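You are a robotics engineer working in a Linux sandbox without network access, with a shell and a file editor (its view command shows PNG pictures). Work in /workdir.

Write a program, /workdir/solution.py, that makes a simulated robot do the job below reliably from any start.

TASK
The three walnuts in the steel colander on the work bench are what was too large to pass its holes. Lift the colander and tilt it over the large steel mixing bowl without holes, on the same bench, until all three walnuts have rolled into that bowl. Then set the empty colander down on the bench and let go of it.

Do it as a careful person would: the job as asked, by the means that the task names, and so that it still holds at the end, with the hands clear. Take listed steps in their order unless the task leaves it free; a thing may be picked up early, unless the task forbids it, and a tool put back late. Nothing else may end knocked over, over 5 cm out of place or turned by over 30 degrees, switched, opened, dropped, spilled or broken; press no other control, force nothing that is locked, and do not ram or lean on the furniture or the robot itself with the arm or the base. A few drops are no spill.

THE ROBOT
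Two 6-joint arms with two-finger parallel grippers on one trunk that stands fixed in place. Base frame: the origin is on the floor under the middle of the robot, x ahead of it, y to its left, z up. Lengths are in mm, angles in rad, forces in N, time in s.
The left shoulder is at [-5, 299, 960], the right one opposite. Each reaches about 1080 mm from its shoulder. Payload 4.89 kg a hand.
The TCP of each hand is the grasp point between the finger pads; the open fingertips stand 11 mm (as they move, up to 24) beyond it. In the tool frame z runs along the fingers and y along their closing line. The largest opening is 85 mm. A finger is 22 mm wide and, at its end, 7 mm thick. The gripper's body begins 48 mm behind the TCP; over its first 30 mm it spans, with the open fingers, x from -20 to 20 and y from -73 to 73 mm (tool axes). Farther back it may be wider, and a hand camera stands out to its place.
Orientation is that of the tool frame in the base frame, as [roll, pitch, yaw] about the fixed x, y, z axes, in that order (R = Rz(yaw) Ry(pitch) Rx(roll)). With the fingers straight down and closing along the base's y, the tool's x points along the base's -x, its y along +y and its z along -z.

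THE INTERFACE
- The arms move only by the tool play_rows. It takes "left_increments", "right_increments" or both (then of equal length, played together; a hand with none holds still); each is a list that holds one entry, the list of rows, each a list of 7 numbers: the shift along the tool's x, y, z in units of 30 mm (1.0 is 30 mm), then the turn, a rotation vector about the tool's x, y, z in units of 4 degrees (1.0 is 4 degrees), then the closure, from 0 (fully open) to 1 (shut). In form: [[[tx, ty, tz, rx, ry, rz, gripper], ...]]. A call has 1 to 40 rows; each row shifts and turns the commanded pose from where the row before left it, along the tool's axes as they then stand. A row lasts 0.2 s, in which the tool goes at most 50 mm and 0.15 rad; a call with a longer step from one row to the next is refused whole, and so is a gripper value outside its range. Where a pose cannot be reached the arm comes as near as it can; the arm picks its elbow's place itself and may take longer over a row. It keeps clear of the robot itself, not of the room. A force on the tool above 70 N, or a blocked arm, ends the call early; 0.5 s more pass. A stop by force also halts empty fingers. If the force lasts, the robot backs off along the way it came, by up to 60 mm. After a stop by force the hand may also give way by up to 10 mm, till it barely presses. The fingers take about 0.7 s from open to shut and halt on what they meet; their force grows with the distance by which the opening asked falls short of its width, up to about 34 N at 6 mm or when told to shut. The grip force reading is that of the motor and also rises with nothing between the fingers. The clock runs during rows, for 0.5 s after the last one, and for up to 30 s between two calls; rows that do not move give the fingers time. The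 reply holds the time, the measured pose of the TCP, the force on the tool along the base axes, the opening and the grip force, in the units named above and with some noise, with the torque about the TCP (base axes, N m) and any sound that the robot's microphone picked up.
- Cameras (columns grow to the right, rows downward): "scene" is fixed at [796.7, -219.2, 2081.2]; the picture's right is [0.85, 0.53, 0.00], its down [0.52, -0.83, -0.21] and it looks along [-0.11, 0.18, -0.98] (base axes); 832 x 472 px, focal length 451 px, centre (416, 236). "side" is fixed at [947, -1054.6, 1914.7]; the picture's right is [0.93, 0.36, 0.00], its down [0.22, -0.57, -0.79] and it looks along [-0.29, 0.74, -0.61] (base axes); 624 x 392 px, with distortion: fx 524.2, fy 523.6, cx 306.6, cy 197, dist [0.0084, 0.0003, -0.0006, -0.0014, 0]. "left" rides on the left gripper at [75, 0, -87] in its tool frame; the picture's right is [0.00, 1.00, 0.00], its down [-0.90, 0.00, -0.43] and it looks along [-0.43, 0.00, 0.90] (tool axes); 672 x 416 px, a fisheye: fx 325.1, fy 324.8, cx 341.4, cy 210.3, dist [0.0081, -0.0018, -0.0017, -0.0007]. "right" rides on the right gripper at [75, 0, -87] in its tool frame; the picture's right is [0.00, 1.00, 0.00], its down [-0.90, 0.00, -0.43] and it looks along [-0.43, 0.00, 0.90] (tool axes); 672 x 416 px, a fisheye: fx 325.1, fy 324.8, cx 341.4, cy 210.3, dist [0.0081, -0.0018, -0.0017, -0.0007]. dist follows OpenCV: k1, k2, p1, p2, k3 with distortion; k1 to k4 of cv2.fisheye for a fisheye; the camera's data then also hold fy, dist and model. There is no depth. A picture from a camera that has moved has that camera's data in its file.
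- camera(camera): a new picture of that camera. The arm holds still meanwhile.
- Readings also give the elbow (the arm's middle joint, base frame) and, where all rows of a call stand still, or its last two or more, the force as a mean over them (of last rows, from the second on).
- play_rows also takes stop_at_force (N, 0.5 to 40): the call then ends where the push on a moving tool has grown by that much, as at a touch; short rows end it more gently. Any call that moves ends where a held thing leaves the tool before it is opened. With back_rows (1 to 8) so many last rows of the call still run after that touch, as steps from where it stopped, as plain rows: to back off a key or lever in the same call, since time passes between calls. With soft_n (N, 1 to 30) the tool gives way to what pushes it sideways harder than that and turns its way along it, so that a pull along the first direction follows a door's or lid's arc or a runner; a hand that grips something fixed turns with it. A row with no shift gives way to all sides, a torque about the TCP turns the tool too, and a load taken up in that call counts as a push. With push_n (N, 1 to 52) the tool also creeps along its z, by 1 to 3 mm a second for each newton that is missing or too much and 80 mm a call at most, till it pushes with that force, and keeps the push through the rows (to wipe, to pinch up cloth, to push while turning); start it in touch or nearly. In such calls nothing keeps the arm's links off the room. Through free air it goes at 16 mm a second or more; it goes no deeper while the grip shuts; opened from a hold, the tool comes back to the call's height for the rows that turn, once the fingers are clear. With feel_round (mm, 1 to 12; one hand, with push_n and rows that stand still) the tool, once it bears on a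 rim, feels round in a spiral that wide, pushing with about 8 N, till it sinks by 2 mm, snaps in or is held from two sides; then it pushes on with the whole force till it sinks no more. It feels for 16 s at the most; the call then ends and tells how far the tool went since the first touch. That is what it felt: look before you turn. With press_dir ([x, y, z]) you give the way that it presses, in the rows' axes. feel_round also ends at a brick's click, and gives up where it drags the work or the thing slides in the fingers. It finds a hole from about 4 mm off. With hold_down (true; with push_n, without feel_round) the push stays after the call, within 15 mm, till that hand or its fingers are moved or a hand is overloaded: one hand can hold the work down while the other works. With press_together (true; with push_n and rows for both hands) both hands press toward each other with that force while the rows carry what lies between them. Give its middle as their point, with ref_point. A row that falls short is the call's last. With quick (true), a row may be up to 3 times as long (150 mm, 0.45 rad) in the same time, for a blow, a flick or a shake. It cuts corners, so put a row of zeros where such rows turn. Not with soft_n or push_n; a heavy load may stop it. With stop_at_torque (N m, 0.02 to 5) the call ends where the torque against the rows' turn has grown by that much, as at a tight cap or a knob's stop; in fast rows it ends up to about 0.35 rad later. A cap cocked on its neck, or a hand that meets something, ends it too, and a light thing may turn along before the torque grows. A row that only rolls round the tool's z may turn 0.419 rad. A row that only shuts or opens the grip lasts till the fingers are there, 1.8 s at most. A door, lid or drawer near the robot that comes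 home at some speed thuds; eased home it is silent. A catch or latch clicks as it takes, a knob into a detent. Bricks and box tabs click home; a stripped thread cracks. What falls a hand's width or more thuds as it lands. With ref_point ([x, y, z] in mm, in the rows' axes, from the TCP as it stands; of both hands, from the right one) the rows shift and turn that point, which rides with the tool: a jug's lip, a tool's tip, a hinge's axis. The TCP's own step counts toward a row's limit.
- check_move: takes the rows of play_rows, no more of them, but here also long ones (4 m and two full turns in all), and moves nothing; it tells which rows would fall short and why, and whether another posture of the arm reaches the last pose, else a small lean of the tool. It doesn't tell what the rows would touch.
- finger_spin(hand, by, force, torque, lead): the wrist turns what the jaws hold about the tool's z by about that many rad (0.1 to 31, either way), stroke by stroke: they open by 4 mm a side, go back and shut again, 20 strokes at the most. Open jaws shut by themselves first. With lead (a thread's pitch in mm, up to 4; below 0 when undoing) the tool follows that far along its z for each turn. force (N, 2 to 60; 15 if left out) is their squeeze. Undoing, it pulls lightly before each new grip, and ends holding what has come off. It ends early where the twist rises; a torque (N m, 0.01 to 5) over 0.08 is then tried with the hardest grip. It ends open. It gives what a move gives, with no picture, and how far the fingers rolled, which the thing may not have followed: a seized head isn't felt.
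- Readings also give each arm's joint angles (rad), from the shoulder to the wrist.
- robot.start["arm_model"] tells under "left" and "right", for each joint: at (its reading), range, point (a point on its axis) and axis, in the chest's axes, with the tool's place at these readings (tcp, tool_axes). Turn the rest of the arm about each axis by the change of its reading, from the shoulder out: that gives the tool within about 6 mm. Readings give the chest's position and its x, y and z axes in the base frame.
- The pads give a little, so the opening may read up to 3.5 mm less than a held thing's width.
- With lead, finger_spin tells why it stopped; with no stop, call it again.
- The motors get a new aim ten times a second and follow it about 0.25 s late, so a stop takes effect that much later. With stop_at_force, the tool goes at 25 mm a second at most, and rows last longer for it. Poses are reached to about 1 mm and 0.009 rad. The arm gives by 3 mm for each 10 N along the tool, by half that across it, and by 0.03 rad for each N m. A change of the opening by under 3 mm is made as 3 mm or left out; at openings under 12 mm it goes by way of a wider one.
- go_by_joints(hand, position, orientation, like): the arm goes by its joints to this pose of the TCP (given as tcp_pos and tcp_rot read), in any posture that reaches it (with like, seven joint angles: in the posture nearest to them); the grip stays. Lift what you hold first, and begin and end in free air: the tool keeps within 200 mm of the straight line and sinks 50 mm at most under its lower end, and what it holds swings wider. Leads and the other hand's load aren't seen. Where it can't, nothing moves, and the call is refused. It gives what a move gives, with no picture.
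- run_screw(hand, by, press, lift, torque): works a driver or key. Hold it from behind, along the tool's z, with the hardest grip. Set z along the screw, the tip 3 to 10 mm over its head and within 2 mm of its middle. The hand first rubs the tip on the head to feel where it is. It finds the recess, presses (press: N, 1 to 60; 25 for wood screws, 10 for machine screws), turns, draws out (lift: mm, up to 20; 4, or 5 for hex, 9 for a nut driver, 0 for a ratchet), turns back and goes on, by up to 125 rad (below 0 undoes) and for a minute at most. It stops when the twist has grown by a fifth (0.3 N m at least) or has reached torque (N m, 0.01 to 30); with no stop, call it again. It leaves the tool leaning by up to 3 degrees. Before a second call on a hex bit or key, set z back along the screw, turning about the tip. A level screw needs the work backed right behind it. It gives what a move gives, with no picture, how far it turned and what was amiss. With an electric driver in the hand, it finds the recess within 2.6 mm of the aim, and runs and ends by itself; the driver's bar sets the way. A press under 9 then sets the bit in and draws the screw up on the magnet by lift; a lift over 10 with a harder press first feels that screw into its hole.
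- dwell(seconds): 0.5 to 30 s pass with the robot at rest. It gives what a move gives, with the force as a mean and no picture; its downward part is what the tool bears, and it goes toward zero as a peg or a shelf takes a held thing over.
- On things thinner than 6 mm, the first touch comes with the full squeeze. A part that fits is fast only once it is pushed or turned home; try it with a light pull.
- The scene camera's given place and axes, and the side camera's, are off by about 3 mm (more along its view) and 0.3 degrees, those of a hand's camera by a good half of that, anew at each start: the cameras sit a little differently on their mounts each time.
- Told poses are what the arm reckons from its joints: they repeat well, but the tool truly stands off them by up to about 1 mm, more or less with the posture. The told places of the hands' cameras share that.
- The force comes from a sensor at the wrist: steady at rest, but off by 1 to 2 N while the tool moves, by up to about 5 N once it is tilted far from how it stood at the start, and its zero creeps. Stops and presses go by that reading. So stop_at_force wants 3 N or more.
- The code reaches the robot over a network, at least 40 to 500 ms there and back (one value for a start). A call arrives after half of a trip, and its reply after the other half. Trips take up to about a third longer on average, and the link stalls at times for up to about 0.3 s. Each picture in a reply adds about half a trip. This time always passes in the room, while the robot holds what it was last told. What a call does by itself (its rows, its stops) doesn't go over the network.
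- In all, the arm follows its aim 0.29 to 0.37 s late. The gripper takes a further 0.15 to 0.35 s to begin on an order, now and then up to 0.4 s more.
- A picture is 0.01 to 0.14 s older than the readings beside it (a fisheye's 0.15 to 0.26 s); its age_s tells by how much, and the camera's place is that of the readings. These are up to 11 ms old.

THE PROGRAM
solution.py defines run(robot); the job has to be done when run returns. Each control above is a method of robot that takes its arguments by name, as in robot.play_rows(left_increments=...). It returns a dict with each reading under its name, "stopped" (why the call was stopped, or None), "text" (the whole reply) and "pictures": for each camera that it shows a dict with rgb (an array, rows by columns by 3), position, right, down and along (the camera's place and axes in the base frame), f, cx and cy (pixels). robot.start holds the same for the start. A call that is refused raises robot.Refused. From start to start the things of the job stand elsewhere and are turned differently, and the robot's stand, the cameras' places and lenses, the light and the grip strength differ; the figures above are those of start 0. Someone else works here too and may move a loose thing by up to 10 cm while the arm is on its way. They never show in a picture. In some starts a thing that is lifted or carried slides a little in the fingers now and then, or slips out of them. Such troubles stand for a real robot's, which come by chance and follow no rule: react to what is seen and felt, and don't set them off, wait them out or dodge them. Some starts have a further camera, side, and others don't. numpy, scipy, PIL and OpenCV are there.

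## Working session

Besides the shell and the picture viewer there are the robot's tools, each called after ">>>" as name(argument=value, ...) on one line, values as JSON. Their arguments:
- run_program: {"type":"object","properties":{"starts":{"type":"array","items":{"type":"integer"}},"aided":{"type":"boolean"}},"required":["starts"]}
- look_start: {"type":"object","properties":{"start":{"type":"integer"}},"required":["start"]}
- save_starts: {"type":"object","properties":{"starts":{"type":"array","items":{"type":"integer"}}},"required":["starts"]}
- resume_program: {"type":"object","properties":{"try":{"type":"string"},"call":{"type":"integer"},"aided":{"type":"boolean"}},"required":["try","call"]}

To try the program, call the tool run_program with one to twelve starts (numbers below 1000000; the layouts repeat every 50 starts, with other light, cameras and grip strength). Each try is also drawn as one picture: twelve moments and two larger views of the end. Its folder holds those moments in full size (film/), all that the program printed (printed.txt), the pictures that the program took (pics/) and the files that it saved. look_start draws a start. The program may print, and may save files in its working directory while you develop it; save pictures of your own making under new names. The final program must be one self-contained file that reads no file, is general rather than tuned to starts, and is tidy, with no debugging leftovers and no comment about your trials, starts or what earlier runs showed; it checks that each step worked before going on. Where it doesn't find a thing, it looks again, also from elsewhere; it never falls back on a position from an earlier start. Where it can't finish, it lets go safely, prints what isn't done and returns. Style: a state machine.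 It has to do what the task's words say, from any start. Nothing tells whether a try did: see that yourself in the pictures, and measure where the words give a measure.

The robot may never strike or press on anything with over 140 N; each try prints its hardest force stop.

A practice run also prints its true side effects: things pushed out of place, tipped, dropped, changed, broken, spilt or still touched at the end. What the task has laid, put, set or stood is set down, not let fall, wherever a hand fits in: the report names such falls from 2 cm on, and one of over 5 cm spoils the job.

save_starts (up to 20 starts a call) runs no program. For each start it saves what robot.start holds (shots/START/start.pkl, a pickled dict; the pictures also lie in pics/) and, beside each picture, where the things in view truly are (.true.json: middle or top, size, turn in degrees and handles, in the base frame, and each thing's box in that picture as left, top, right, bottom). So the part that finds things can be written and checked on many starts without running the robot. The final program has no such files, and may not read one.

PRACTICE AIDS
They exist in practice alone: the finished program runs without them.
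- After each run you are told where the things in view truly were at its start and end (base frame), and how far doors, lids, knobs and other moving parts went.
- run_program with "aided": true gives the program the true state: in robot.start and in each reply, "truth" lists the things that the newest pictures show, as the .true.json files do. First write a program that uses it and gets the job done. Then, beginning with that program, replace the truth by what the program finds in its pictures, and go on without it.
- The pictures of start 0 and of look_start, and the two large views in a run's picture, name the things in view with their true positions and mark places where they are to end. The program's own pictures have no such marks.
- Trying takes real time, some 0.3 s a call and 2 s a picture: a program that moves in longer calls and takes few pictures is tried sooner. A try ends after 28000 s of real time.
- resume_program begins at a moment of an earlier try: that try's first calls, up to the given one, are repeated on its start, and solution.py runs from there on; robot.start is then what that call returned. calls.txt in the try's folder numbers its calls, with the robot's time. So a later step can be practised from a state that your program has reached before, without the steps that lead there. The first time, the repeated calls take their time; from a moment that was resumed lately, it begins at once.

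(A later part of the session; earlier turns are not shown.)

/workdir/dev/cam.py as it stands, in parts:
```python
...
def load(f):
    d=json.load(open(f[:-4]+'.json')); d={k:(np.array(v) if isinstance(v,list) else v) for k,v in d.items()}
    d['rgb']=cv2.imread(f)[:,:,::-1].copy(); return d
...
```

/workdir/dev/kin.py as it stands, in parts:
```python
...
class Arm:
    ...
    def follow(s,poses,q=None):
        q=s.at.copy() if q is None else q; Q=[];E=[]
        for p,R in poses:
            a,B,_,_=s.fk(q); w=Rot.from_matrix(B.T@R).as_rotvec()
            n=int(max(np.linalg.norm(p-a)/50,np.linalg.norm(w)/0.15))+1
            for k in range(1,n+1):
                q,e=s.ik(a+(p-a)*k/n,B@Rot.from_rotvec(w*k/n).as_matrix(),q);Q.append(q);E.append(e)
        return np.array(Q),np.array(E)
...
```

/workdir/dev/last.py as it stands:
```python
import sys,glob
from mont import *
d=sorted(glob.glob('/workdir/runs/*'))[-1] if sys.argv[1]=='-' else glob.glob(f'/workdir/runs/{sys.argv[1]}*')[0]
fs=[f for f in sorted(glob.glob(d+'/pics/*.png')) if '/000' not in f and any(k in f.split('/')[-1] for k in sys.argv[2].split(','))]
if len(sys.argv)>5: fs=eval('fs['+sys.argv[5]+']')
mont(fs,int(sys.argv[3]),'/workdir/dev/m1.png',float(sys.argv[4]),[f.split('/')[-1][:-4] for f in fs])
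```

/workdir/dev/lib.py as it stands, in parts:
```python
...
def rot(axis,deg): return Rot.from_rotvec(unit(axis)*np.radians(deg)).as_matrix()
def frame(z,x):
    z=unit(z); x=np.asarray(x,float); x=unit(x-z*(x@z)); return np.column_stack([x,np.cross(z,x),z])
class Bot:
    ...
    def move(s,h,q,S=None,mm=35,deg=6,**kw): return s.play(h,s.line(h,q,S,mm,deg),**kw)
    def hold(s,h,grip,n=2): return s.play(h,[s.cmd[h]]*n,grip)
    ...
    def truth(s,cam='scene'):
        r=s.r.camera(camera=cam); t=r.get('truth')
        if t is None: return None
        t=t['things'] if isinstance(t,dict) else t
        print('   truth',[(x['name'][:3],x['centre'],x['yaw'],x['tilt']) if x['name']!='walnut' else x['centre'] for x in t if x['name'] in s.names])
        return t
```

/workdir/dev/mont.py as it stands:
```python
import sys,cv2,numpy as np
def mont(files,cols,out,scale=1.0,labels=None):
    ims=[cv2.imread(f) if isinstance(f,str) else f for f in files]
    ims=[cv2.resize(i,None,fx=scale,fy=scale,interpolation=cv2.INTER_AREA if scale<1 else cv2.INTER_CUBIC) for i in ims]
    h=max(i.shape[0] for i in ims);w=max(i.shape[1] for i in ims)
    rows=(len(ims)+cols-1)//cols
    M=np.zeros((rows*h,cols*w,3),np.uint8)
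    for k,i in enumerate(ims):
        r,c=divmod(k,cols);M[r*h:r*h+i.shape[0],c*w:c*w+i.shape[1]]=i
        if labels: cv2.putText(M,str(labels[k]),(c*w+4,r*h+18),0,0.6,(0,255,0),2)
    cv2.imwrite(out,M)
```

View /workdir/dev/m1.png

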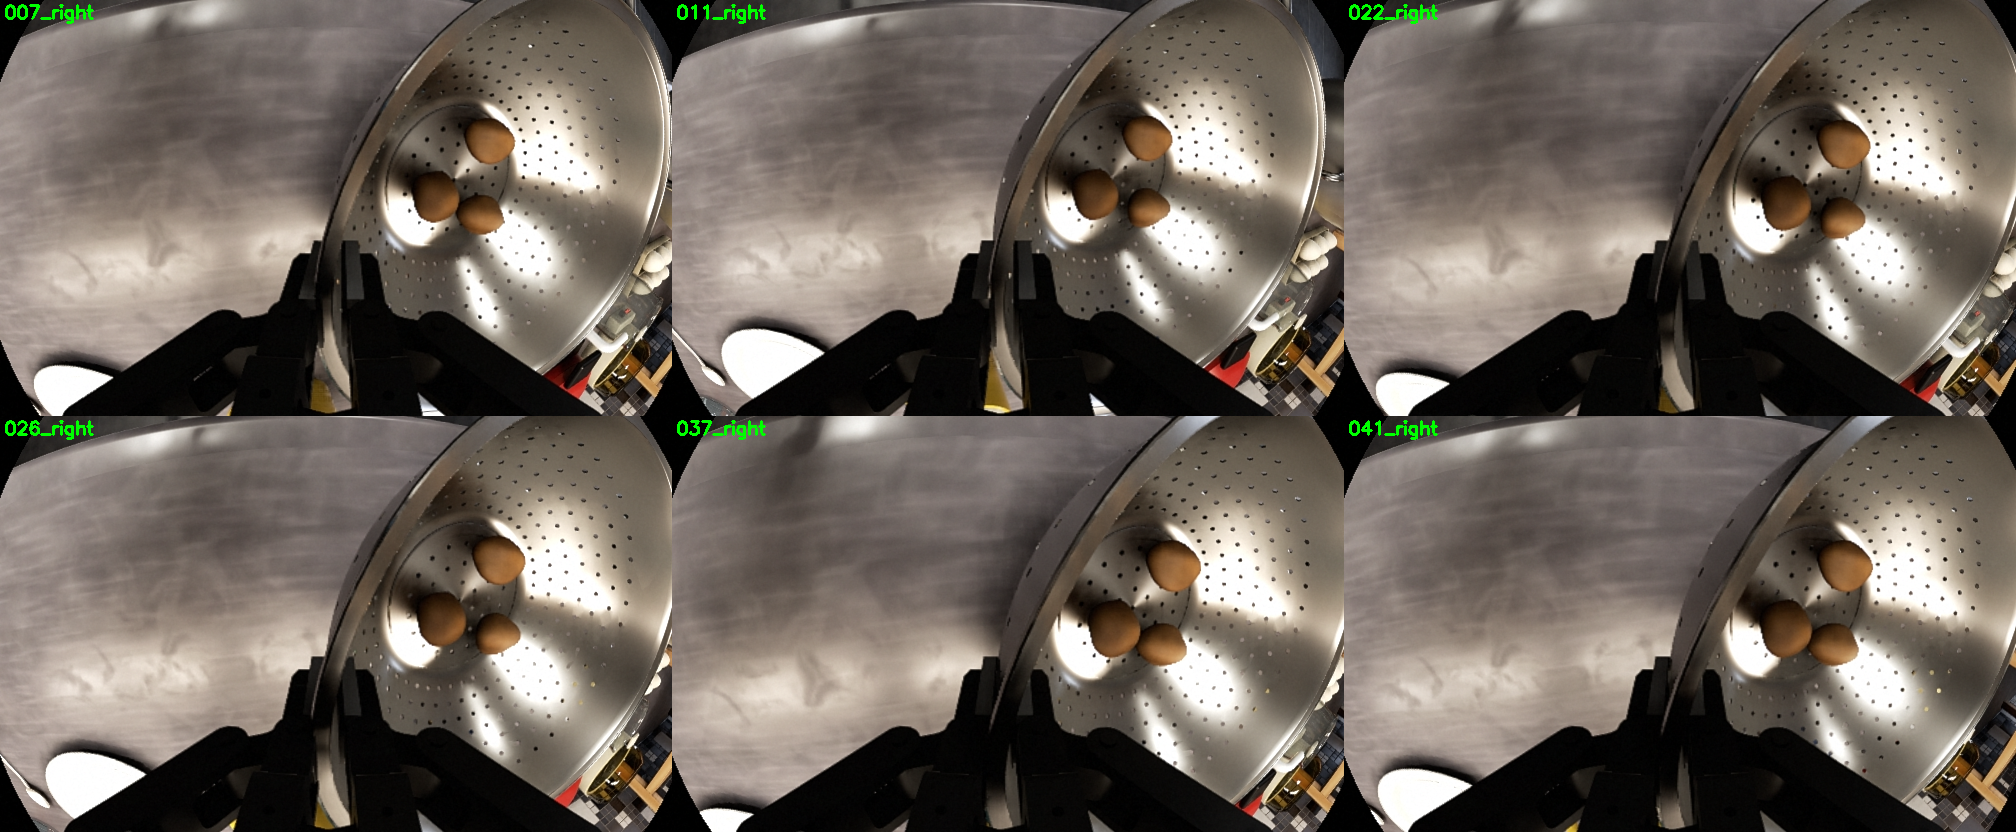

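```bash
cd /workdir/dev; cat > study.py <<'E'
from kin import *
np.set_printoptions(precision=2,suppress=True,linewidth=170)
UP=np.array([0,0,1.])
def az(a): return np.array([np.cos(np.radians(a)),np.sin(np.radians(a)),0])
def grip(phi,side):
    o=az(phi);L=np.radians(16);z=-o*np.sin(L)-UP*np.cos(L)
    return o*107.5-UP*28,frame(z,side*np.cross(UP,o))
def path(c,b,phi,side,lam,psi):
    g,G=grip(phi,side); P=[(c+g-G[:,2]*80,G),(c+g,G),(c+g+UP*180,G)]
    l=az(lam)*117
    for th in (0,30,60,80,100,120):
        Rc=rot(np.cross(UP,az(psi)),th)@rot(UP,psi-lam)
        lip=b-az(psi)*np.interp(th,[0,60,80],[-100,20,30])+UP*np.interp(th,[0,30,60,80],[150,80,40,25])
        o=lip-Rc@l; P.append((o+Rc@g,Rc@G))
    return P
import sys
for c,b in (([780,-250],[753,97]),([780,-150],[790,310]),([680,-250],[631,13]),([780,-330],[790,400])):
  c=np.r_[c,1035.];b=np.r_[b,1060.];res=[]
  for h,phis in(('right',(-60,-90,-120,-145)),('left',(90,120,145))):
    a=Arm(h)
    for phi in phis:
      for side in(1,-1):
        for dl in(0,-40,40,-60,60):
          lam=phi+180+dl
          if abs((lam+90)%180-90)<45: continue
          for dy in range(-120,121,30):
            psi=lam+dy
            P=path(c,b,phi,side,lam,psi)
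            base=a.pt[0]
            if max(np.linalg.norm(p-R[:,2]*142-base) for p,R in P)>950: continue
            Q,E=a.follow(P[:2])
            if E.max()>1e-2: continue
            Q,E=a.follow(P[1:],Q[-1])
            if E.max()>1e-2: continue
            m=np.minimum(Q-a.rng[:,0],a.rng[:,1]-Q).min(0)
            res.append((round(min(m.min(),np.abs(Q[:,4]).min()),2),h,phi,side,dl,dy,psi%360,m))
  res.sort(key=lambda r:-r[0]);print(c,b,len(res))
  for h in('right','left'):
    for D in(0,40,60):
      for r in [r for r in res if r[1]==h and abs(r[4])==D][:2]: print('  ',r)
E
time python3 study.py
```

```text
[ 780. -250. 1035.] [ 753.   97. 1060.] 1
   (np.float64(0.28), 'right', -120, -1, 60, 30, 150, array([2.27, 1.07, 0.28, 0.63, 0.47, 1.94]))
[ 780. -150. 1035.] [ 790.  310. 1060.] 6
   (np.float64(0.53), 'left', 120, 1, -40, -30, 230, array([2.56, 1.25, 0.53, 0.59, 0.53, 1.74]))
   (np.float64(0.39), 'left', 145, 1, -40, -60, 225, array([2.46, 1.21, 0.39, 0.61, 0.65, 1.59]))
   (np.float64(0.47), 'left', 120, 1, -60, -30, 210, array([2.56, 1.25, 0.51, 0.47, 1.21, 2.1 ]))
   (np.float64(0.42), 'left', 145, 1, -60, -30, 235, array([2.46, 1.31, 0.65, 0.42, 0.54, 1.59]))
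[ 680. -250. 1035.] [ 631.   13. 1060.] 19
   (np.float64(0.56), 'right', -90, -1, 40, 30, 160, array([2.25, 1.35, 0.64, 0.57, 0.56, 1.76]))
   (np.float64(0.56), 'right', -120, -1, 40, 60, 160, array([2.25, 1.35, 0.64, 0.57, 0.56, 1.76]))
   (np.float64(0.44), 'right', -120, -1, 60, 60, 180, array([2.57, 1.34, 0.62, 0.44, 1.26, 2.37]))
   (np.float64(0.44), 'right', -145, -1, 60, 90, 185, array([2.63, 1.27, 0.5 , 0.44, 1.4 , 2.21]))
   (np.float64(0.57), 'left', 145, 1, -40, -90, 195, array([2.27, 1.31, 0.58, 0.57, 0.73, 1.41]))
   (np.float64(0.55), 'left', 120, 1, -40, -60, 200, array([2.29, 1.31, 0.65, 0.55, 0.6 , 1.79]))
   (np.float64(0.43), 'left', 120, 1, -60, -60, 180, array([2.38, 1.31, 0.65, 0.43, 1.32, 1.92]))
   (np.float64(0.43), 'left', 145, 1, -60, -90, 175, array([2.27, 1.31, 0.57, 0.43, 1.37, 1.41]))
[ 780. -330. 1035.] [ 790.  400. 1060.] 0
real	1m46.382s
user	1m46.493s
sys	0m0.040s
```

```bash
cd /workdir/dev; cat > p_geom.py <<'E'
import numpy as np
import cv2
from scipy.spatial.transform import Rotation

UP = np.array([0.0, 0.0, 1.0])
HANDS = ("left", "right")

# The things (mm). A vessel's frame has its origin in the middle of the rim and z out of the mouth.
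BENCH_Z = 910.0
BOWL_RADIUS, BOWL_HEIGHT, BOWL_HANDLE_REACH = 100.0, 150.0, 137.0
COLANDER_RADIUS, COLANDER_HEIGHT, FOOT_RADIUS = 118.0, 125.0, 62.0
COLANDER_PROFILE = [(COLANDER_RADIUS, 0), (108, -25), (103, -45), (90, -70), (FOOT_RADIUS, -COLANDER_HEIGHT)]
HANDLE_LOOP = [(116, -32), (140, -29), (147, -20), (147, 20), (140, 29), (116, 32)]
WALNUTS, WALNUT_RADIUS = 3, 16.5

# The pads pinch the wall below the rim's flange and lie flush with it.
GRIP_RADIUS, GRIP_DEPTH, GRIP_LEAN = 107.5, 28.0, 16.0
APPROACH = 90.0
TRIAL_LIFT = 20.0
CLEARANCE = 25.0
READY_TILT, POUR_TILT, UTMOST_TILT = 50.0, 108.0, 124.0
LIP_SETBACK = 30.0


# ---------------------------------------------------------------- geometry

def unit(v):
    return np.asarray(v, float) / np.linalg.norm(v)


def heading(degrees):
    return np.stack([np.cos(np.radians(degrees)), np.sin(np.radians(degrees)), np.zeros(np.shape(degrees))], -1)


def bearing(v):
    return np.degrees(np.arctan2(v[1], v[0]))


def turn(axis, degrees):
    return Rotation.from_rotvec(unit(axis) * np.radians(degrees)).as_matrix()


def pose(position, rotation=np.eye(3)):
    out = np.eye(4)
    out[:3, :3], out[:3, 3] = rotation, position
    return out


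def axes(z, x):
    """The rotation with this z axis whose x axis is nearest to x."""
    z = unit(z)
    x = unit(x - z * np.dot(x, z))
    return np.column_stack([x, np.cross(z, x), z])


def place(frame, points):
    return np.asarray(points, float) @ np.swapaxes(frame[..., :3, :3], -1, -2) + frame[..., None, :3, 3]


def gap(a, b):
    """Distance (mm) and angle (degrees) between two poses."""
    cosine = (np.sum(a[:3, :3] * b[:3, :3]) - 1) / 2
    return np.linalg.norm(a[:3, 3] - b[:3, 3]), np.degrees(np.arccos(np.clip(cosine, -1, 1)))


def blend(a, b, count):
    """So many evenly spaced poses after a, ending at b."""
    share = np.arange(1, count + 1)[:, None] / count
    twist = Rotation.from_matrix(a[:3, :3].T @ b[:3, :3]).as_rotvec()
    out = np.tile(np.eye(4), (count, 1, 1))
    out[:, :3, :3] = a[:3, :3] @ Rotation.from_rotvec(share * twist).as_matrix()
    out[:, :3, 3] = a[:3, 3] + share * (b[:3, 3] - a[:3, 3])
    return out


def ring(radius, z=0.0, count=24):
    return radius * heading(np.arange(count) * 360.0 / count) + z * UP


def handle_points(per_side):
    """Points along both wire handles, in the colander's frame."""
    loop = np.array(HANDLE_LOOP, float)
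    length = np.r_[0, np.cumsum(np.linalg.norm(np.diff(loop, axis=0), axis=1))]
    at = np.linspace(0, length[-1], per_side)
    one = np.column_stack([np.interp(at, length, loop[:, 0]), np.interp(at, length, loop[:, 1]), np.full(per_side, -4.0)])
    return np.vstack([one, one * [-1, -1, 1]])


COLANDER_HULL = np.vstack([ring(r, z) for r, z in COLANDER_PROFILE] + [handle_points(7)])


E
cat > p_plan.py <<'E'
# ---------------------------------------------------------------- planning

class Arm:
    """Kinematics of one arm, for many postures at once."""

    def __init__(self, reading, hand):
        model = reading["arm_model"][hand]
        chest = pose(reading["chest position"], np.array(reading["chest axes"]).T)
        limits = np.array(model["range"])
        self.used = limits[:, 1] > limits[:, 0]
        self.low, self.high = limits[self.used].T
        self.zero = np.array(model["at"])[self.used]
        self.points = place(chest, model["point"])[self.used]
        self.axes = (np.array(model["axis"]) @ chest[:3, :3].T)[self.used]
        self.tool = chest @ pose(model["tcp"], np.array(model["tool_axes"]).T)
        self.base = self.points[0]

    def forward(self, joints):
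        """Tool poses, and a point on each joint's axis with its direction."""
        frame = np.tile(np.eye(4), (len(joints), 1, 1))
        link = frame.copy()
        points, directions = [], []
        for point, axis, angle in zip(self.points, self.axes, (joints - self.zero).T):
            points.append(frame[:, :3, :3] @ point + frame[:, :3, 3])
            directions.append(frame[:, :3, :3] @ axis)
            link[:, :3, :3] = Rotation.from_rotvec(angle[:, None] * axis).as_matrix()
            link[:, :3, 3] = point - link[:, :3, :3] @ point
            frame = frame @ link
        return frame @ self.tool, np.stack(points, 1), np.stack(directions, 1)

    def follow(self, joints, paths):
        """Trace tool paths. Gives the last postures, and each path's room (rad) to limits and singularities.

        The room is negative where a path is out of reach or brings the wrist down among the things on the bench.
        """
        joints = np.broadcast_to(joints, (len(paths), len(self.zero))).copy()
        room = np.full(len(paths), np.inf)
        for goal in np.swapaxes(paths, 0, 1):
            for _ in range(5):
                tool, points, directions = self.forward(joints)
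                twist = 0.5 * np.cross(tool[:, :3, :3], goal[:, :3, :3], axis=1).sum(2)
                error = np.hstack([(goal[:, :3, 3] - tool[:, :3, 3]) / 300, twist])
                jacobian = np.dstack([np.cross(directions, tool[:, None, :3, 3] - points) / 300, directions])
                normal = jacobian @ np.swapaxes(jacobian, 1, 2) + 1e-4 * np.eye(len(self.zero))
                step = np.linalg.solve(normal, jacobian @ error[..., None])[..., 0]
                step /= np.maximum(1, np.abs(step).max(1, keepdims=True) / 0.4)
                joints = np.clip(joints + step, self.low, self.high)
            wrist_bend = np.linalg.norm(np.cross(directions[:, -3], directions[:, -1]), axis=1)
            room = np.minimum.reduce([room, wrist_bend, (joints - self.low).min(1), (self.high - joints).min(1)])
            too_low = points[:, -3:, 2].min(1) < BENCH_Z + BOWL_HEIGHT + 70
            room[too_low | (np.linalg.norm(error, axis=1) > 0.005)] = -1
        return joints, room


def grip_pose(azimuth, camera_side):
    """The tool's pose in the colander's frame for a pinch of the wall at this azimuth."""
    out = heading(azimuth)
    along = -out * np.sin(np.radians(GRIP_LEAN)) - UP * np.cos(np.radians(GRIP_LEAN))
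    return pose(out * GRIP_RADIUS - UP * GRIP_DEPTH, axes(along, camera_side * np.cross(UP, out)))


def backed_off(tool, distance=APPROACH):
    return tool @ pose(-distance * UP)


def hand_to_bowl(tool, bowl):
    """Least distance from the half-open gripper and its camera to the bowl, wherever its handle points."""
    body = [(x, y, z) for x in (-20, 20) for y, z in ((-35, 20), (35, 20), (-68, -45), (68, -45))]
    camera = [(x, y, -62) for x in (50, 100) for y in (-25, 25)]
    offset = place(tool, body + camera) - bowl
    across = np.linalg.norm(offset[:, :2], axis=1)
    return min(np.maximum(across - BOWL_RADIUS, offset[:, 2]).min(),
               np.maximum(across - BOWL_HANDLE_REACH, offset[:, 2] + 10).min())


def skim(frames):
    """These colander poses at the height where its lowest point just clears the bowl's rim."""
    frames = np.array(frames)
    frames[..., 2, 3] += BENCH_Z + BOWL_HEIGHT + CLEARANCE - place(frames, COLANDER_HULL)[..., 2].min(-1)
    return frames


def pouring(bowl, lip, toward, tilts):
    """Colander poses with the rim's point at azimuth `lip` lowest, over the bowl, pouring toward that bearing."""
    out = np.tile(np.eye(4), (len(tilts), 1, 1))
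    tipped = Rotation.from_rotvec(np.radians(tilts)[:, None] * heading(toward + 90)).as_matrix()
    out[:, :3, :3] = tipped @ turn(UP, toward - lip)
    out[:, :3, 3] = bowl - LIP_SETBACK * heading(toward) - out[:, :3, :3] @ (COLANDER_RADIUS * heading(lip))
    return skim(out)


def raised(standing, grip):
    """The colander lifted over its place, leaning toward the hand, which spares the arm's reach."""
    lean = turn(np.cross(UP, grip[:3, 3]), 20)
    return skim(standing @ pose((0, 0, 0), lean))


def plan_pours(arm, joints, starts, grips, bowl):
    """For each way of holding the raised colander, the best (cost, lip, bearing) to pour with, or None."""
    options, paths = [], []
    for index, (start, grip) in enumerate(zip(starts, grips)):
        for aside in (0, -20, 20, -40, 40, -60, 60):
            lip = bearing(-grip[:3, 3]) + aside
            if abs(lip % 180 - 90) > 36:
                continue
            for swing in range(-120, 121, 20):
                toward = bearing(start[:3, :3] @ heading(lip)) + swing
                pour = pouring(bowl, lip, toward, np.linspace(READY_TILT, UTMOST_TILT, 7))
                paths.append(np.vstack([skim(blend(start, pour[0], 8)), pour[1:]]) @ grip)
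                options.append((index, abs(aside) / 200 + abs(swing) / 600 + abs(lip % 180 - 90) / 300, lip, toward))
    best = [None] * len(grips)
    if options:
        _, rooms = arm.follow(joints[[option[0] for option in options]], np.array(paths))
        for (index, cost, lip, toward), room in zip(options, rooms):
            cost -= 2 * min(room, 0.5)
            if room > 0.12 and (best[index] is None or cost < best[index][0]):
                best[index] = (cost, lip, toward)
    return best


def plan_grips(arm, joints, tool, standing, bowl):
    """The grips by which this arm can raise the colander: each with its cost and the posture after raising."""
    grips = [grip_pose(half + azimuth, side) for half in (0, 180) for azimuth in range(36, 145, 18) for side in (1, -1)]
    paths = []
    for grip in grips:
        held = standing @ grip
        paths.append(np.vstack([blend(tool, backed_off(held), 10), blend(backed_off(held), held, 2),
                                blend(standing, raised(standing, grip), 4) @ grip]))
    postures, rooms = arm.follow(joints, np.array(paths))
    spaces = [hand_to_bowl(standing @ grip, bowl) for grip in grips]
    return [(grip, -2 * min(room, 0.4) - min(space, 40) / 100, posture)
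            for grip, posture, room, space in zip(grips, postures, rooms, spaces) if room > 0.12 and space > 8]


E
cat > t_plan.py <<'E'
exec(open('p_geom.py').read());exec(open('p_plan.py').read())
import pickle,time,json
S=pickle.load(open('../shots/0/start.pkl','rb'))
for c,b in (([780,-250],[753,97]),([780,-250],[800,10]),([780,-150],[790,310]),([680,-250],[631,13]),([680,-150],[640,310]),([730,-150],[715,97]),([780,-330],[790,400]),([780,-350],[790,200]),([780,-250],[880,50]),([800,-250],[880,200]),([850,-250],[780,200])):
    t=time.time(); st=pose([*c,1035]); bowl=np.array([*b,1060.]); out=[]
    for h in HANDS:
        a=Arm(S,h); G=plan_grips(a,a.zero,a.tool,st,bowl)
        if not G: continue
        P=plan_pours(a,np.array([g[2] for g in G]),[raised(st,g[0]) for g in G],[g[0] for g in G],bowl)
        o=sorted([(round(float(g[1]+p[0]),2),h,round(bearing(g[0][:3,3])),int(np.sign(np.cross(g[0][:3,3],g[0][:3,0])[2])),round(p[1])%360,round(p[2])%360) for g,p in zip(G,P) if p])
        out+=o[:1]
    print(c,b,out,round(time.time()-t,1))
E
python3 t_plan.py
```

```text
[780, -250] [753, 97] [(-1.24, 'left', 126, 1, 286, 225), (-1.36, 'right', 144, 1, 284, 282)] 0.3
[780, -250] [800, 10] [] 0.2
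[780, -150] [790, 310] [] 0.3
[680, -250] [631, 13] [(-1.5, 'right', -108, -1, 92, 153)] 0.2
[680, -150] [640, 310] [(-1.73, 'left', 72, 1, 292, 54)] 0.3
[730, -150] [715, 97] [(-1.11, 'left', 144, 1, 304, 223), (-1.25, 'right', 144, 1, 284, 282)] 0.2
[780, -330] [790, 400] [(-1.03, 'left', 126, 1, 286, 245)] 0.3
[780, -350] [790, 200] [] 0.2
[780, -250] [880, 50] [] 0.3
[800, -250] [880, 200] [] 0.3
[850, -250] [780, 200] [] 0.3
```

```bash
cd /workdir/dev; cat > t_dbg.py <<'E'
exec(open('p_geom.py').read());exec(open('p_plan.py').read())
import pickle,time,json
np.set_printoptions(precision=2,suppress=True,linewidth=170)
S=pickle.load(open('../shots/0/start.pkl','rb'))
def show(c,b,h,az,side,lip,tw):
    st=pose([*c,1035]); bowl=np.array([*b,1060.]); a=Arm(S,h); grip=grip_pose(az,side); held=st@grip
    print('space',hand_to_bowl(held,bowl))
    pour=pouring(bowl,lip,tw,np.linspace(READY_TILT,UTMOST_TILT,7)); start=raised(st,grip)
    P=np.vstack([blend(a.tool, backed_off(held), 10), blend(backed_off(held), held, 2),blend(st, start, 4) @ grip,np.vstack([skim(blend(start, pour[0], 8)), pour[1:]]) @ grip])
    q=a.zero
    for i,p in enumerate(P):
        q,r=a.follow(q,p[None,None]); 
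        if i>8: print(i,q[0],r,a.forward(q)[1][0,3].round(),p[:3,3].round())
show([780,-150],[790,310],'left',126,1,266,226)
E
python3 t_dbg.py
```

```text
space 178.54497973609892
9 [0.41 0.56 1.05 1.86 1.43 1.06] [0.99] [ 625.  166. 1302.] [ 702.  -43. 1094.]
10 [0.42 0.61 1.09 1.94 1.43 1.07] [0.99] [ 633.  157. 1259.] [ 710.  -53. 1050.]
11 [0.43 0.66 1.12 2.02 1.43 1.07] [0.99] [ 642.  147. 1215.] [ 717.  -63. 1007.]
12 [0.42 0.61 1.14 2.07 1.39 1.07] [0.98] [ 632.  159. 1239.] [ 718.  -65. 1045.]
13 [0.41 0.57 1.15 2.11 1.34 1.08] [0.97] [ 624.  171. 1262.] [ 721.  -68. 1083.]
14 [0.39 0.53 1.15 2.15 1.3  1.09] [0.96] [ 617.  180. 1283.] [ 723.  -72. 1122.]
15 [0.39 0.51 1.13 2.19 1.25 1.1 ] [0.95] [ 612.  189. 1304.] [ 726.  -76. 1160.]
16 [0.3  0.46 1.14 2.07 1.31 0.89] [0.97] [ 613.  242. 1331.] [ 744.    3. 1169.]
17 [0.22 0.43 1.12 1.98 1.38 0.69] [0.98] [ 615.  290. 1354.] [ 762.   79. 1180.]
18 [0.14 0.42 1.08 1.91 1.45 0.5 ] [0.99] [ 617.  334. 1375.] [ 780.  154. 1194.]
19 [0.07 0.42 1.05 1.87 1.53 0.32] [1.] [ 620.  374. 1391.] [ 798.  226. 1209.]
20 [0.   0.42 1.01 1.87 1.61 0.14] [0.98] [ 623.  413. 1401.] [ 816.  295. 1224.]
21 [-0.07  0.43  0.99  1.91  1.68 -0.04] [0.96] [ 625.  450. 1403.] [ 833.  362. 1238.]
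22 [-0.13  0.45  0.98  1.99  1.73 -0.22] [0.95] [ 628.  486. 1398.] [ 850.  426. 1249.]
23 [-0.19  0.47  0.98  2.1   1.77 -0.41] [0.95] [ 632.  523. 1386.] [ 865.  488. 1258.]
24 [-0.12  0.37  1.25  2.45  1.91 -0.45] [0.94] [ 603.  481. 1337.] [ 843.  464. 1258.]
25 [-0.05  0.32  1.42  2.77  2.06 -0.52] [0.88] [ 581.  439. 1296.] [ 817.  437. 1271.]
26 [ 0.03  0.32  1.54  3.1   2.19 -0.65] [0.78] [ 569.  400. 1252.] [ 788.  407. 1283.]
27 [ 0.1   0.36  1.62  3.48  2.29 -0.84] [0.67] [ 567.  362. 1200.] [ 758.  376. 1287.]
28 [ 0.16  0.45  1.65  3.89  2.34 -1.08] [0.62] [ 576.  327. 1145.] [ 728.  345. 1281.]
29 [ 0.21  0.56  1.64  4.28  2.32 -1.33] [-1.] [ 590.  300. 1092.] [ 699.  316. 1267.]
```

```bash
cd /workdir/dev; sed -i 's/50.0, 108.0, 124.0/50.0, 104.0, 114.0/' p_geom.py; python3 t_plan.py; cat > e4.py <<'E'
def run(robot):
    b=Bot(robot); S=robot.start; Bot.names=('colander','mixer bowl')
    def T(h): return pose(*b.cmd[h])
    def go(h,M,**kw): return b.move(h,M[:3,3],M[:3,:3],**kw)
    def play(h,Ms,**kw): return b.play(h,[(M[:3,3],M[:3,:3]) for M in Ms],**kw)
    def see():
        t=b.truth('side'); c=[x for x in t if x['name']=='colander'][0]; w=[x for x in t if x['name']=='mixer bowl']
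        return pose([*c['centre'][:2],1035],turn(UP,c['yaw'])),(np.array([*w[0]['centre'][:2],1060.]) if w else None)
    st,bowl=see()
    go('right',pose([420,-480,1330],axes([0.5,0.7,-0.9],[-0.5,-0.7,0])))
    h='left'
    for k in range(3):
        a=Arm(S,h); G=plan_grips(a,np.array(b.last[h+'_joint angles'])[a.used],T(h),st,bowl)
        P=plan_pours(a,np.array([g[2] for g in G]),[raised(st,g[0]) for g in G],[g[0] for g in G],bowl)
        _,grip,lip,tw=min([(g[1]+p[0],g[0],p[1],p[2]) for g,p in zip(G,P) if p],key=lambda x:x[0])
        print('plan',bearing(grip[:3,3]),lip,tw)
        b.grip[h]=0.5
        go(h,backed_off(st@grip))
        robot.camera(camera='left')
        s2,b2=see()
        moved=gap(s2,st)[0]>3 or np.linalg.norm(b2-bowl)>3
        st,bowl=s2,b2
        if not moved: break
    go(h,st@grip,mm=12); b.hold(h,1,3)
    robot.camera(camera='left')
    up=raised(st,grip)
    play(h,blend(st,up,14)@grip); b.hold(h,1,2)
    robot.camera(camera='left')
    _,bowl=see()
    pour=pouring(bowl,lip,tw,[50])
    play(h,skim(blend(up,pour[0],26))@grip); b.hold(h,1,2)
    _,b2=see()
    if b2 is not None: bowl=b2
    for c in('left','right','scene'): robot.camera(camera=c)
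    go(h,pouring(bowl,lip,tw,[50])[0]@grip,mm=15)
    Bot.names=('colander','mixer bowl','walnut')
    for t0,t1 in((50,80),(80,90),(90,100),(100,110)):
        r=play(h,pouring(bowl,lip,tw,np.arange(t0+2,t1+1,2))@grip); r2=b.hold(h,1,2); b.truth('right')
        print([l for l in (r['text']+r2['text']).split('\n') if 'sound' in l or 'hear' in l],[k for k in r if k not in S])
    play(h,pouring(bowl,lip,tw,np.arange(105,49,-5))@grip)
    play(h,skim(blend(pouring(bowl,lip,tw,[50])[0],up,22))@grip)
    play(h,blend(up,st,14)@grip)
    b.hold(h,1,2); robot.camera(camera='left')
    b.hold(h,0.5,3); go(h,backed_off(st@grip),mm=15)
    b.truth('scene')
E
cat lib.py p_geom.py p_plan.py e4.py > ../solution.py
```

```text
[780, -250] [753, 97] [(-1.89, 'left', 126, 1, 266, 204), (-1.3, 'right', 144, 1, 284, 282)] 0.3
[780, -250] [800, 10] [(-1.38, 'left', 144, 1, 284, 222), (-1.33, 'right', -144, -1, 76, 138)] 0.2
[780, -150] [790, 310] [(-1.92, 'left', 126, 1, 266, 224)] 0.3
[680, -250] [631, 13] [(-1.69, 'left', 144, 1, 284, 202), (-1.96, 'right', -108, -1, 92, 173)] 0.2
[680, -150] [640, 310] [(-2.1, 'left', 90, 1, 270, 210)] 0.3
[730, -150] [715, 97] [(-1.77, 'left', 144, 1, 304, 203), (-1.78, 'right', -126, -1, 94, 156)] 0.2
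[780, -330] [790, 400] [(-1.58, 'left', 126, 1, 286, 225)] 0.3
[780, -350] [790, 200] [] 0.2
[780, -250] [880, 50] [] 0.3
[800, -250] [880, 200] [(-1.52, 'left', 126, 1, 266, 224)] 0.3
[850, -250] [780, 200] [(-1.66, 'left', 144, 1, 284, 222)] 0.3
```

>>> run_program(starts=[0], aided=true)

```text
start 0: the program ran to its end; ended at 59 s after 39 calls; force stops 0; side effects: none; picture: runs/007_start0/film.png
truly, at the start (base frame, mm): colander middle [780.0, -250.0, 972.0], turned 0.0 degrees; mixer bowl middle [753.0, 97.0, 985.0], turned -80.0 degrees; walnut middle [804.0, -236.0, 945.0], turned -90.0 degrees; walnut middle [748.0, -237.0, 944.0], turned -88.0 degrees; walnut middle [784.0, -275.0, 945.0], turned -87.0 degrees
truly, at the end (base frame, mm): colander middle [799.0, -299.0, 972.0], turned -4.0 degrees; mixer bowl middle [753.0, 97.0, 985.0], turned -80.0 degrees; walnut middle [762.0, 98.0, 933.0], turned 92.0 degrees; walnut middle [752.0, 149.0, 936.0], turned 106.0 degrees; walnut middle [774.0, 126.0, 929.0], turned -95.0 degrees; milk jug middle [996.0, -212.0, 965.0], turned -100.0 degrees; batter jug middle [984.0, 58.0, 970.0], turned -80.0 degrees; coffee mug middle [1001.0, -396.0, 955.0], turned -120.0 degrees; waffle iron switch middle [1069.0, 26.0, 932.0], slid to 0.0 (shut 0.0, open 12.0)
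truly, parts that move: waffle iron switch slides from 0 (shut) to 12 (open) mm: 0 at the start, 0 to 0 on the way, 0 at the end; top baking drawer slides from 0 (shut) to 430 (open) mm: 0 at the start, 0 to 0 on the way, 0 at the end; top coffee drawer slides from 0 (shut) to 430 (open) mm: 0 at the start, 0 to 0 on the way, 0 at the end; egg boiler switch slides from 0 (shut) to 12 (open) mm: 0 at the start, 0 to 0 on the way, 0 at the end; egg boiler lid turns from 0 (shut) to 105 (open) degrees: -0 at the start, -0 to -0 on the way, -0 at the end
, 0.05] w=4.3 g=31.3 stop=None
t=16.9 left pos=[ 726.2 -175.6 1160.2] err=[-0.1  0.4 -0.3] rerr=[-0.1  0.2  0.1] F=[-1.7, 0.9, -3.4] T=[0.31, 0.0, 0.01] w=4.3 g=31.0 stop=None
   truth [('col', [786.0, -270.0, 1165.0], -2.0, 21), ('mix', [753.0, 97.0, 985.0], -80.0, 0)]
t=24.5 left pos=[ 889.5  234.  1258.2] err=[0.5 0.  0.4] rerr=[ 0.  -0.2 -0.2] F=[-1.7, 0.1, -3.9] T=[0.2, -0.16, -0.06] w=4.3 g=31.5 stop=None
   truth [('col', [887.0, 165.0, 1170.0], -66.0, 49), ('mix', [753.0, 97.0, 985.0], -80.0, 0)]
t=31.4 left pos=[ 808.5  198.4 1276.7] err=[-0.4  0.5 -0.5] rerr=[-0.3 -0.  -0. ] F=[-2.5, 1.0, -4.6] T=[0.06, 0.05, -0.28] w=4.3 g=31.7 stop=None
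   truth [('col', [850.0, 149.0, 1185.0], -66.0, 79), ('mix', [753.0, 97.0, 985.0], -80.0, 0), [824.0, 157.0, 1111.0], [814.0, 126.0, 1104.0], [843.0, 133.0, 1112.0]]
[] ["left joints allow a turn about the tool's z of"]
t=34.5 left pos=[ 777.6  184.7 1284.9] err=[ 0.1  0.9 -0.2] rerr=[-0.2 -0.   0.1] F=[-2.8, 0.8, -3.4] T=[0.01, 0.26, -0.28] w=4.3 g=31.4 stop=None
   truth [('col', [833.0, 141.0, 1198.0], -66.0, 89), ('mix', [753.0, 97.0, 985.0], -80.0, 0), [808.0, 148.0, 1114.0], [749.0, 148.0, 936.0], [771.0, 126.0, 929.0]]
['heard: thudt: 34.5', 'heard: thud'] ["left joints allow a turn about the tool's z of", 'heard']
t=37.8 left pos=[ 745.   169.9 1286.4] err=[-0.4  0.5 -0.5] rerr=[-0.1  0.  -0.2] F=[-3.0, 0.9, -3.2] T=[-0.01, 0.43, -0.33] w=4.3 g=31.6 stop=None
   truth [('col', [814.0, 133.0, 1206.0], -67.0, 99), ('mix', [753.0, 97.0, 985.0], -80.0, 0), [762.0, 98.0, 933.0], [752.0, 149.0, 936.0], [774.0, 126.0, 929.0]]
['heard: thudt: 37.8'] ["left joints allow a turn about the tool's z of", 'heard']
t=41.0 left pos=[ 713.7  155.4 1282.5] err=[ 0.2  0.4 -0.1] rerr=[-0.1  0.  -0.3] F=[-3.0, 1.1, -3.2] T=[0.0, 0.58, -0.36] w=4.3 g=30.5 stop=None
   truth [('col', [794.0, 123.0, 1212.0], -67.0, 109), ('mix', [753.0, 97.0, 985.0], -80.0, 0), [762.0, 98.0, 933.0], [752.0, 149.0, 936.0], [774.0, 126.0, 929.0]]
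[] ["left joints allow a turn about the tool's z of"]
t=54.4 left pos=[ 716.2 -163.  1007.4] err=[-0.6  0.   0.4] rerr=[-0.5 -0.1 -0.1] F=[-0.7, 0.3, -2.6] T=[0.33, 0.07, 0.0] w=4.3 g=31.5 stop=None
t=56.6 left pos=[ 716.9 -163.9 1007.4] err=[ 0.1 -0.9  0.4] rerr=[-0.4 -0.2 -0.1] F=[-0.3, 0.7, 0.4] T=[-0.06, -0.05, -0.03] w=42.8 g=0.0 stop=None
   truth [('col', [780.0, -266.0, 972.0], -4.0, 0), ('mix', [753.0, 97.0, 985.0], -80.0, 0), [762.0, 98.0, 933.0], [752.0, 149.0, 936.0], [774.0, 126.0, 929.0]]
```

```bash
cd /workdir/dev; head -12 $(ls -d ../runs/* | tail -1)/printed.txt; python3 last.py - right,left,side,scene 4 0.7 '4:'
```

```text
   truth [('col', [780.0, -250.0, 972.0], 0.0, 0), ('mix', [753.0, 97.0, 985.0], -80.0, 0)]
plan 126.0 -94.0 -155.76329741774262
   truth [('col', [780.0, -250.0, 972.0], 0.0, 0), ('mix', [753.0, 97.0, 985.0], -80.0, 0)]
t=11.9 left pos=[ 717.2 -162.6 1007.2] err=[0.4 0.4 0.2] rerr=[0.5 0.2 0.1] F=[0.0, 0.4, 0.8] T=[0.06, 0.02, 0.05] w=4.3 g=31.3 stop=None
t=16.9 left pos=[ 726.2 -175.6 1160.2] err=[-0.1  0.4 -0.3] rerr=[-0.1  0.2  0.1] F=[-1.7, 0.9, -3.4] T=[0.31, 0.0, 0.01] w=4.3 g=31.0 stop=None
   truth [('col', [786.0, -270.0, 1165.0], -2.0, 21), ('mix', [753.0, 97.0, 985.0], -80.0, 0)]
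t=24.5 left pos=[ 889.5  234.  1258.2] err=[0.5 0.  0.4] rerr=[ 0.  -0.2 -0.2] F=[-1.7, 0.1, -3.9] T=[0.2, -0.16, -0.06] w=4.3 g=31.5 stop=None
   truth [('col', [887.0, 165.0, 1170.0], -66.0, 49), ('mix', [753.0, 97.0, 985.0], -80.0, 0)]
t=31.4 left pos=[ 808.5  198.4 1276.7] err=[-0.4  0.5 -0.5] rerr=[-0.3 -0.  -0. ] F=[-2.5, 1.0, -4.6] T=[0.06, 0.05, -0.28] w=4.3 g=31.7 stop=None
   truth [('col', [850.0, 149.0, 1185.0], -66.0, 79), ('mix', [753.0, 97.0, 985.0], -80.0, 0), [824.0, 157.0, 1111.0], [814.0, 126.0, 1104.0], [843.0, 133.0, 1112.0]]
[] ["left joints allow a turn about the tool's z of"]
t=34.5 left pos=[ 777.6  184.7 1284.9] err=[ 0.1  0.9 -0.2] rerr=[-0.2 -0.   0.1] F=[-2.8, 0.8, -3.4] T=[0.01, 0.26, -0.28] w=4.3 g=31.4 stop=None
```

View /workdir/dev/m1.png

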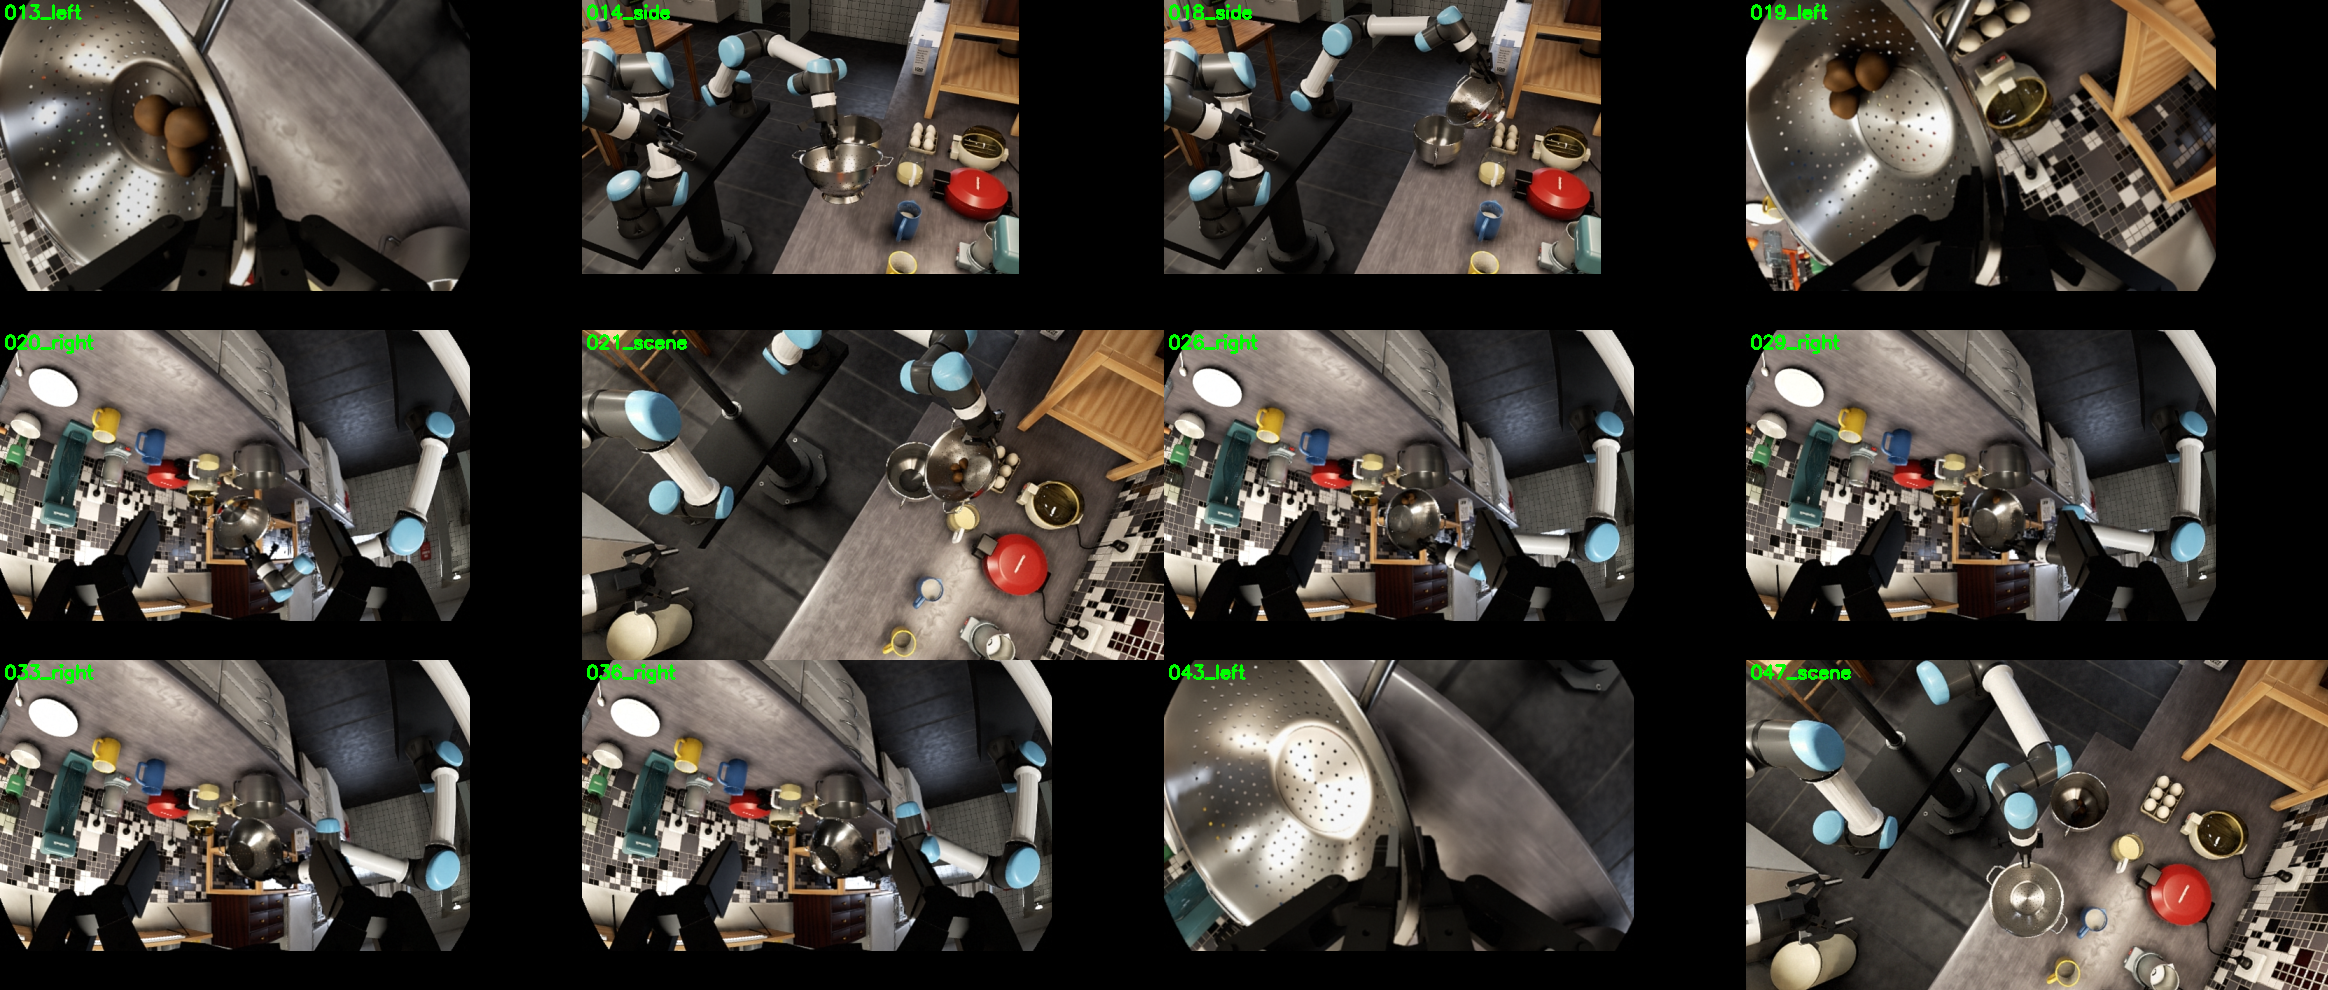

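```bash
cd /workdir/dev; cat > e5.py <<'E'
import pickle
def run(robot):
    b=Bot(robot); S=robot.start; log=[]
    def T(h): return pose(*b.cmd[h])
    def go(h,M,**kw): return b.move(h,M[:3,3],M[:3,:3],**kw)
    def play(h,Ms,**kw):
        r=b.play(h,[(M[:3,3],M[:3,:3]) for M in Ms],**kw)
        if r.get('heard'): print('heard',r['heard'])
        if r['stopped']:
            see('stop',['left','right','scene','side']); robot.dwell(seconds=3); see('stop2',['left','right','scene','side']); raise SystemExit
        return r
    known={}
    def see(tag,cams):
        for c in cams:
            if c not in S['pictures']: continue
            r=robot.camera(camera=c); t=r['truth']
            for x in t: known[x['name']]=x
            log.append(dict(tag=tag,cam=c,pic=r['pictures'][c],truth=t,known=dict(known),tool=pose(*b.pose('left'))))
        pickle.dump(log,open('log.pkl','wb'))
        c,w=known['colander'],known['mixer bowl']
        print(tag,r['t'],c['centre'],c['yaw'],c['tilt'],'inhand',(np.linalg.inv(pose(*b.pose('left')))@[*c['centre'],1])[:3].round(),w['centre'],w['yaw'])
        return pose([*c['centre'][:2],1035],turn(UP,c['yaw'])),np.array([*w['centre'][:2],1060.])
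    def main():
        st,bowl=see('start',['scene'])
        eye=st[:3,3]+[-170,-230,320]; d=bowl-eye
        go('right',pose(eye,axes(unit(d)-0.75*UP,-d*[1,1,0])))
        h='left'
        for k in range(3):
            a=Arm(S,h); G=plan_grips(a,np.array(b.last[h+'_joint angles'])[a.used],T(h),st,bowl)
            P=plan_pours(a,np.array([g[2] for g in G]),[raised(st,g[0]) for g in G],[g[0] for g in G],bowl)
            _,grip,lip,tw=min([(g[1]+p[0],g[0],p[1],p[2]) for g,p in zip(G,P) if p],key=lambda x:x[0])
            print('plan',bearing(grip[:3,3]),lip,tw)
            b.grip[h]=0.5
            go(h,backed_off(st@grip))
            s2,b2=see('pre',['left','right','scene'])
            moved=gap(s2,st)[0]>3 or np.linalg.norm(b2-bowl)>3
            st,bowl=s2,b2
            if not moved: break
        go(h,st@grip,mm=12); see('down',['left']); b.hold(h,1,3)
        up=raised(st,grip)
        play(h,blend(st,up,14)@grip); b.hold(h,1,2)
        _,bowl=see('raised',['left','right','scene'])
        pour=pouring(bowl,lip,tw,[50])
        play(h,skim(blend(up,pour[0],26))@grip)
        _,bowl=see('ready',['left','right','scene','side'])
        go(h,pouring(bowl,lip,tw,[50])[0]@grip,mm=15)
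        play(h,pouring(bowl,lip,tw,np.arange(52,107,2))@grip); b.hold(h,1,2)
        see('poured',['left','right'])
        play(h,pouring(bowl,lip,tw,np.arange(105,49,-5))@grip)
        play(h,skim(blend(pouring(bowl,lip,tw,[50])[0],up,22))@grip)
        see('back',['left'])
        play(h,blend(up,st,14)@grip)
        b.hold(h,1,2)
        b.hold(h,0.5,1); go(h,backed_off(st@grip),mm=15)
        see('off',['left'])
        go(h,T(h)@pose([0,0,-60]))
        go(h,pose(bowl+[50,0,110],axes(-UP,[-1,0,0])))
        see('inspect',['left','scene'])
    try: main()
    except SystemExit: pass
E
cat lib.py p_geom.py p_plan.py e5.py > ../solution.py
```

```text
(no output)
```

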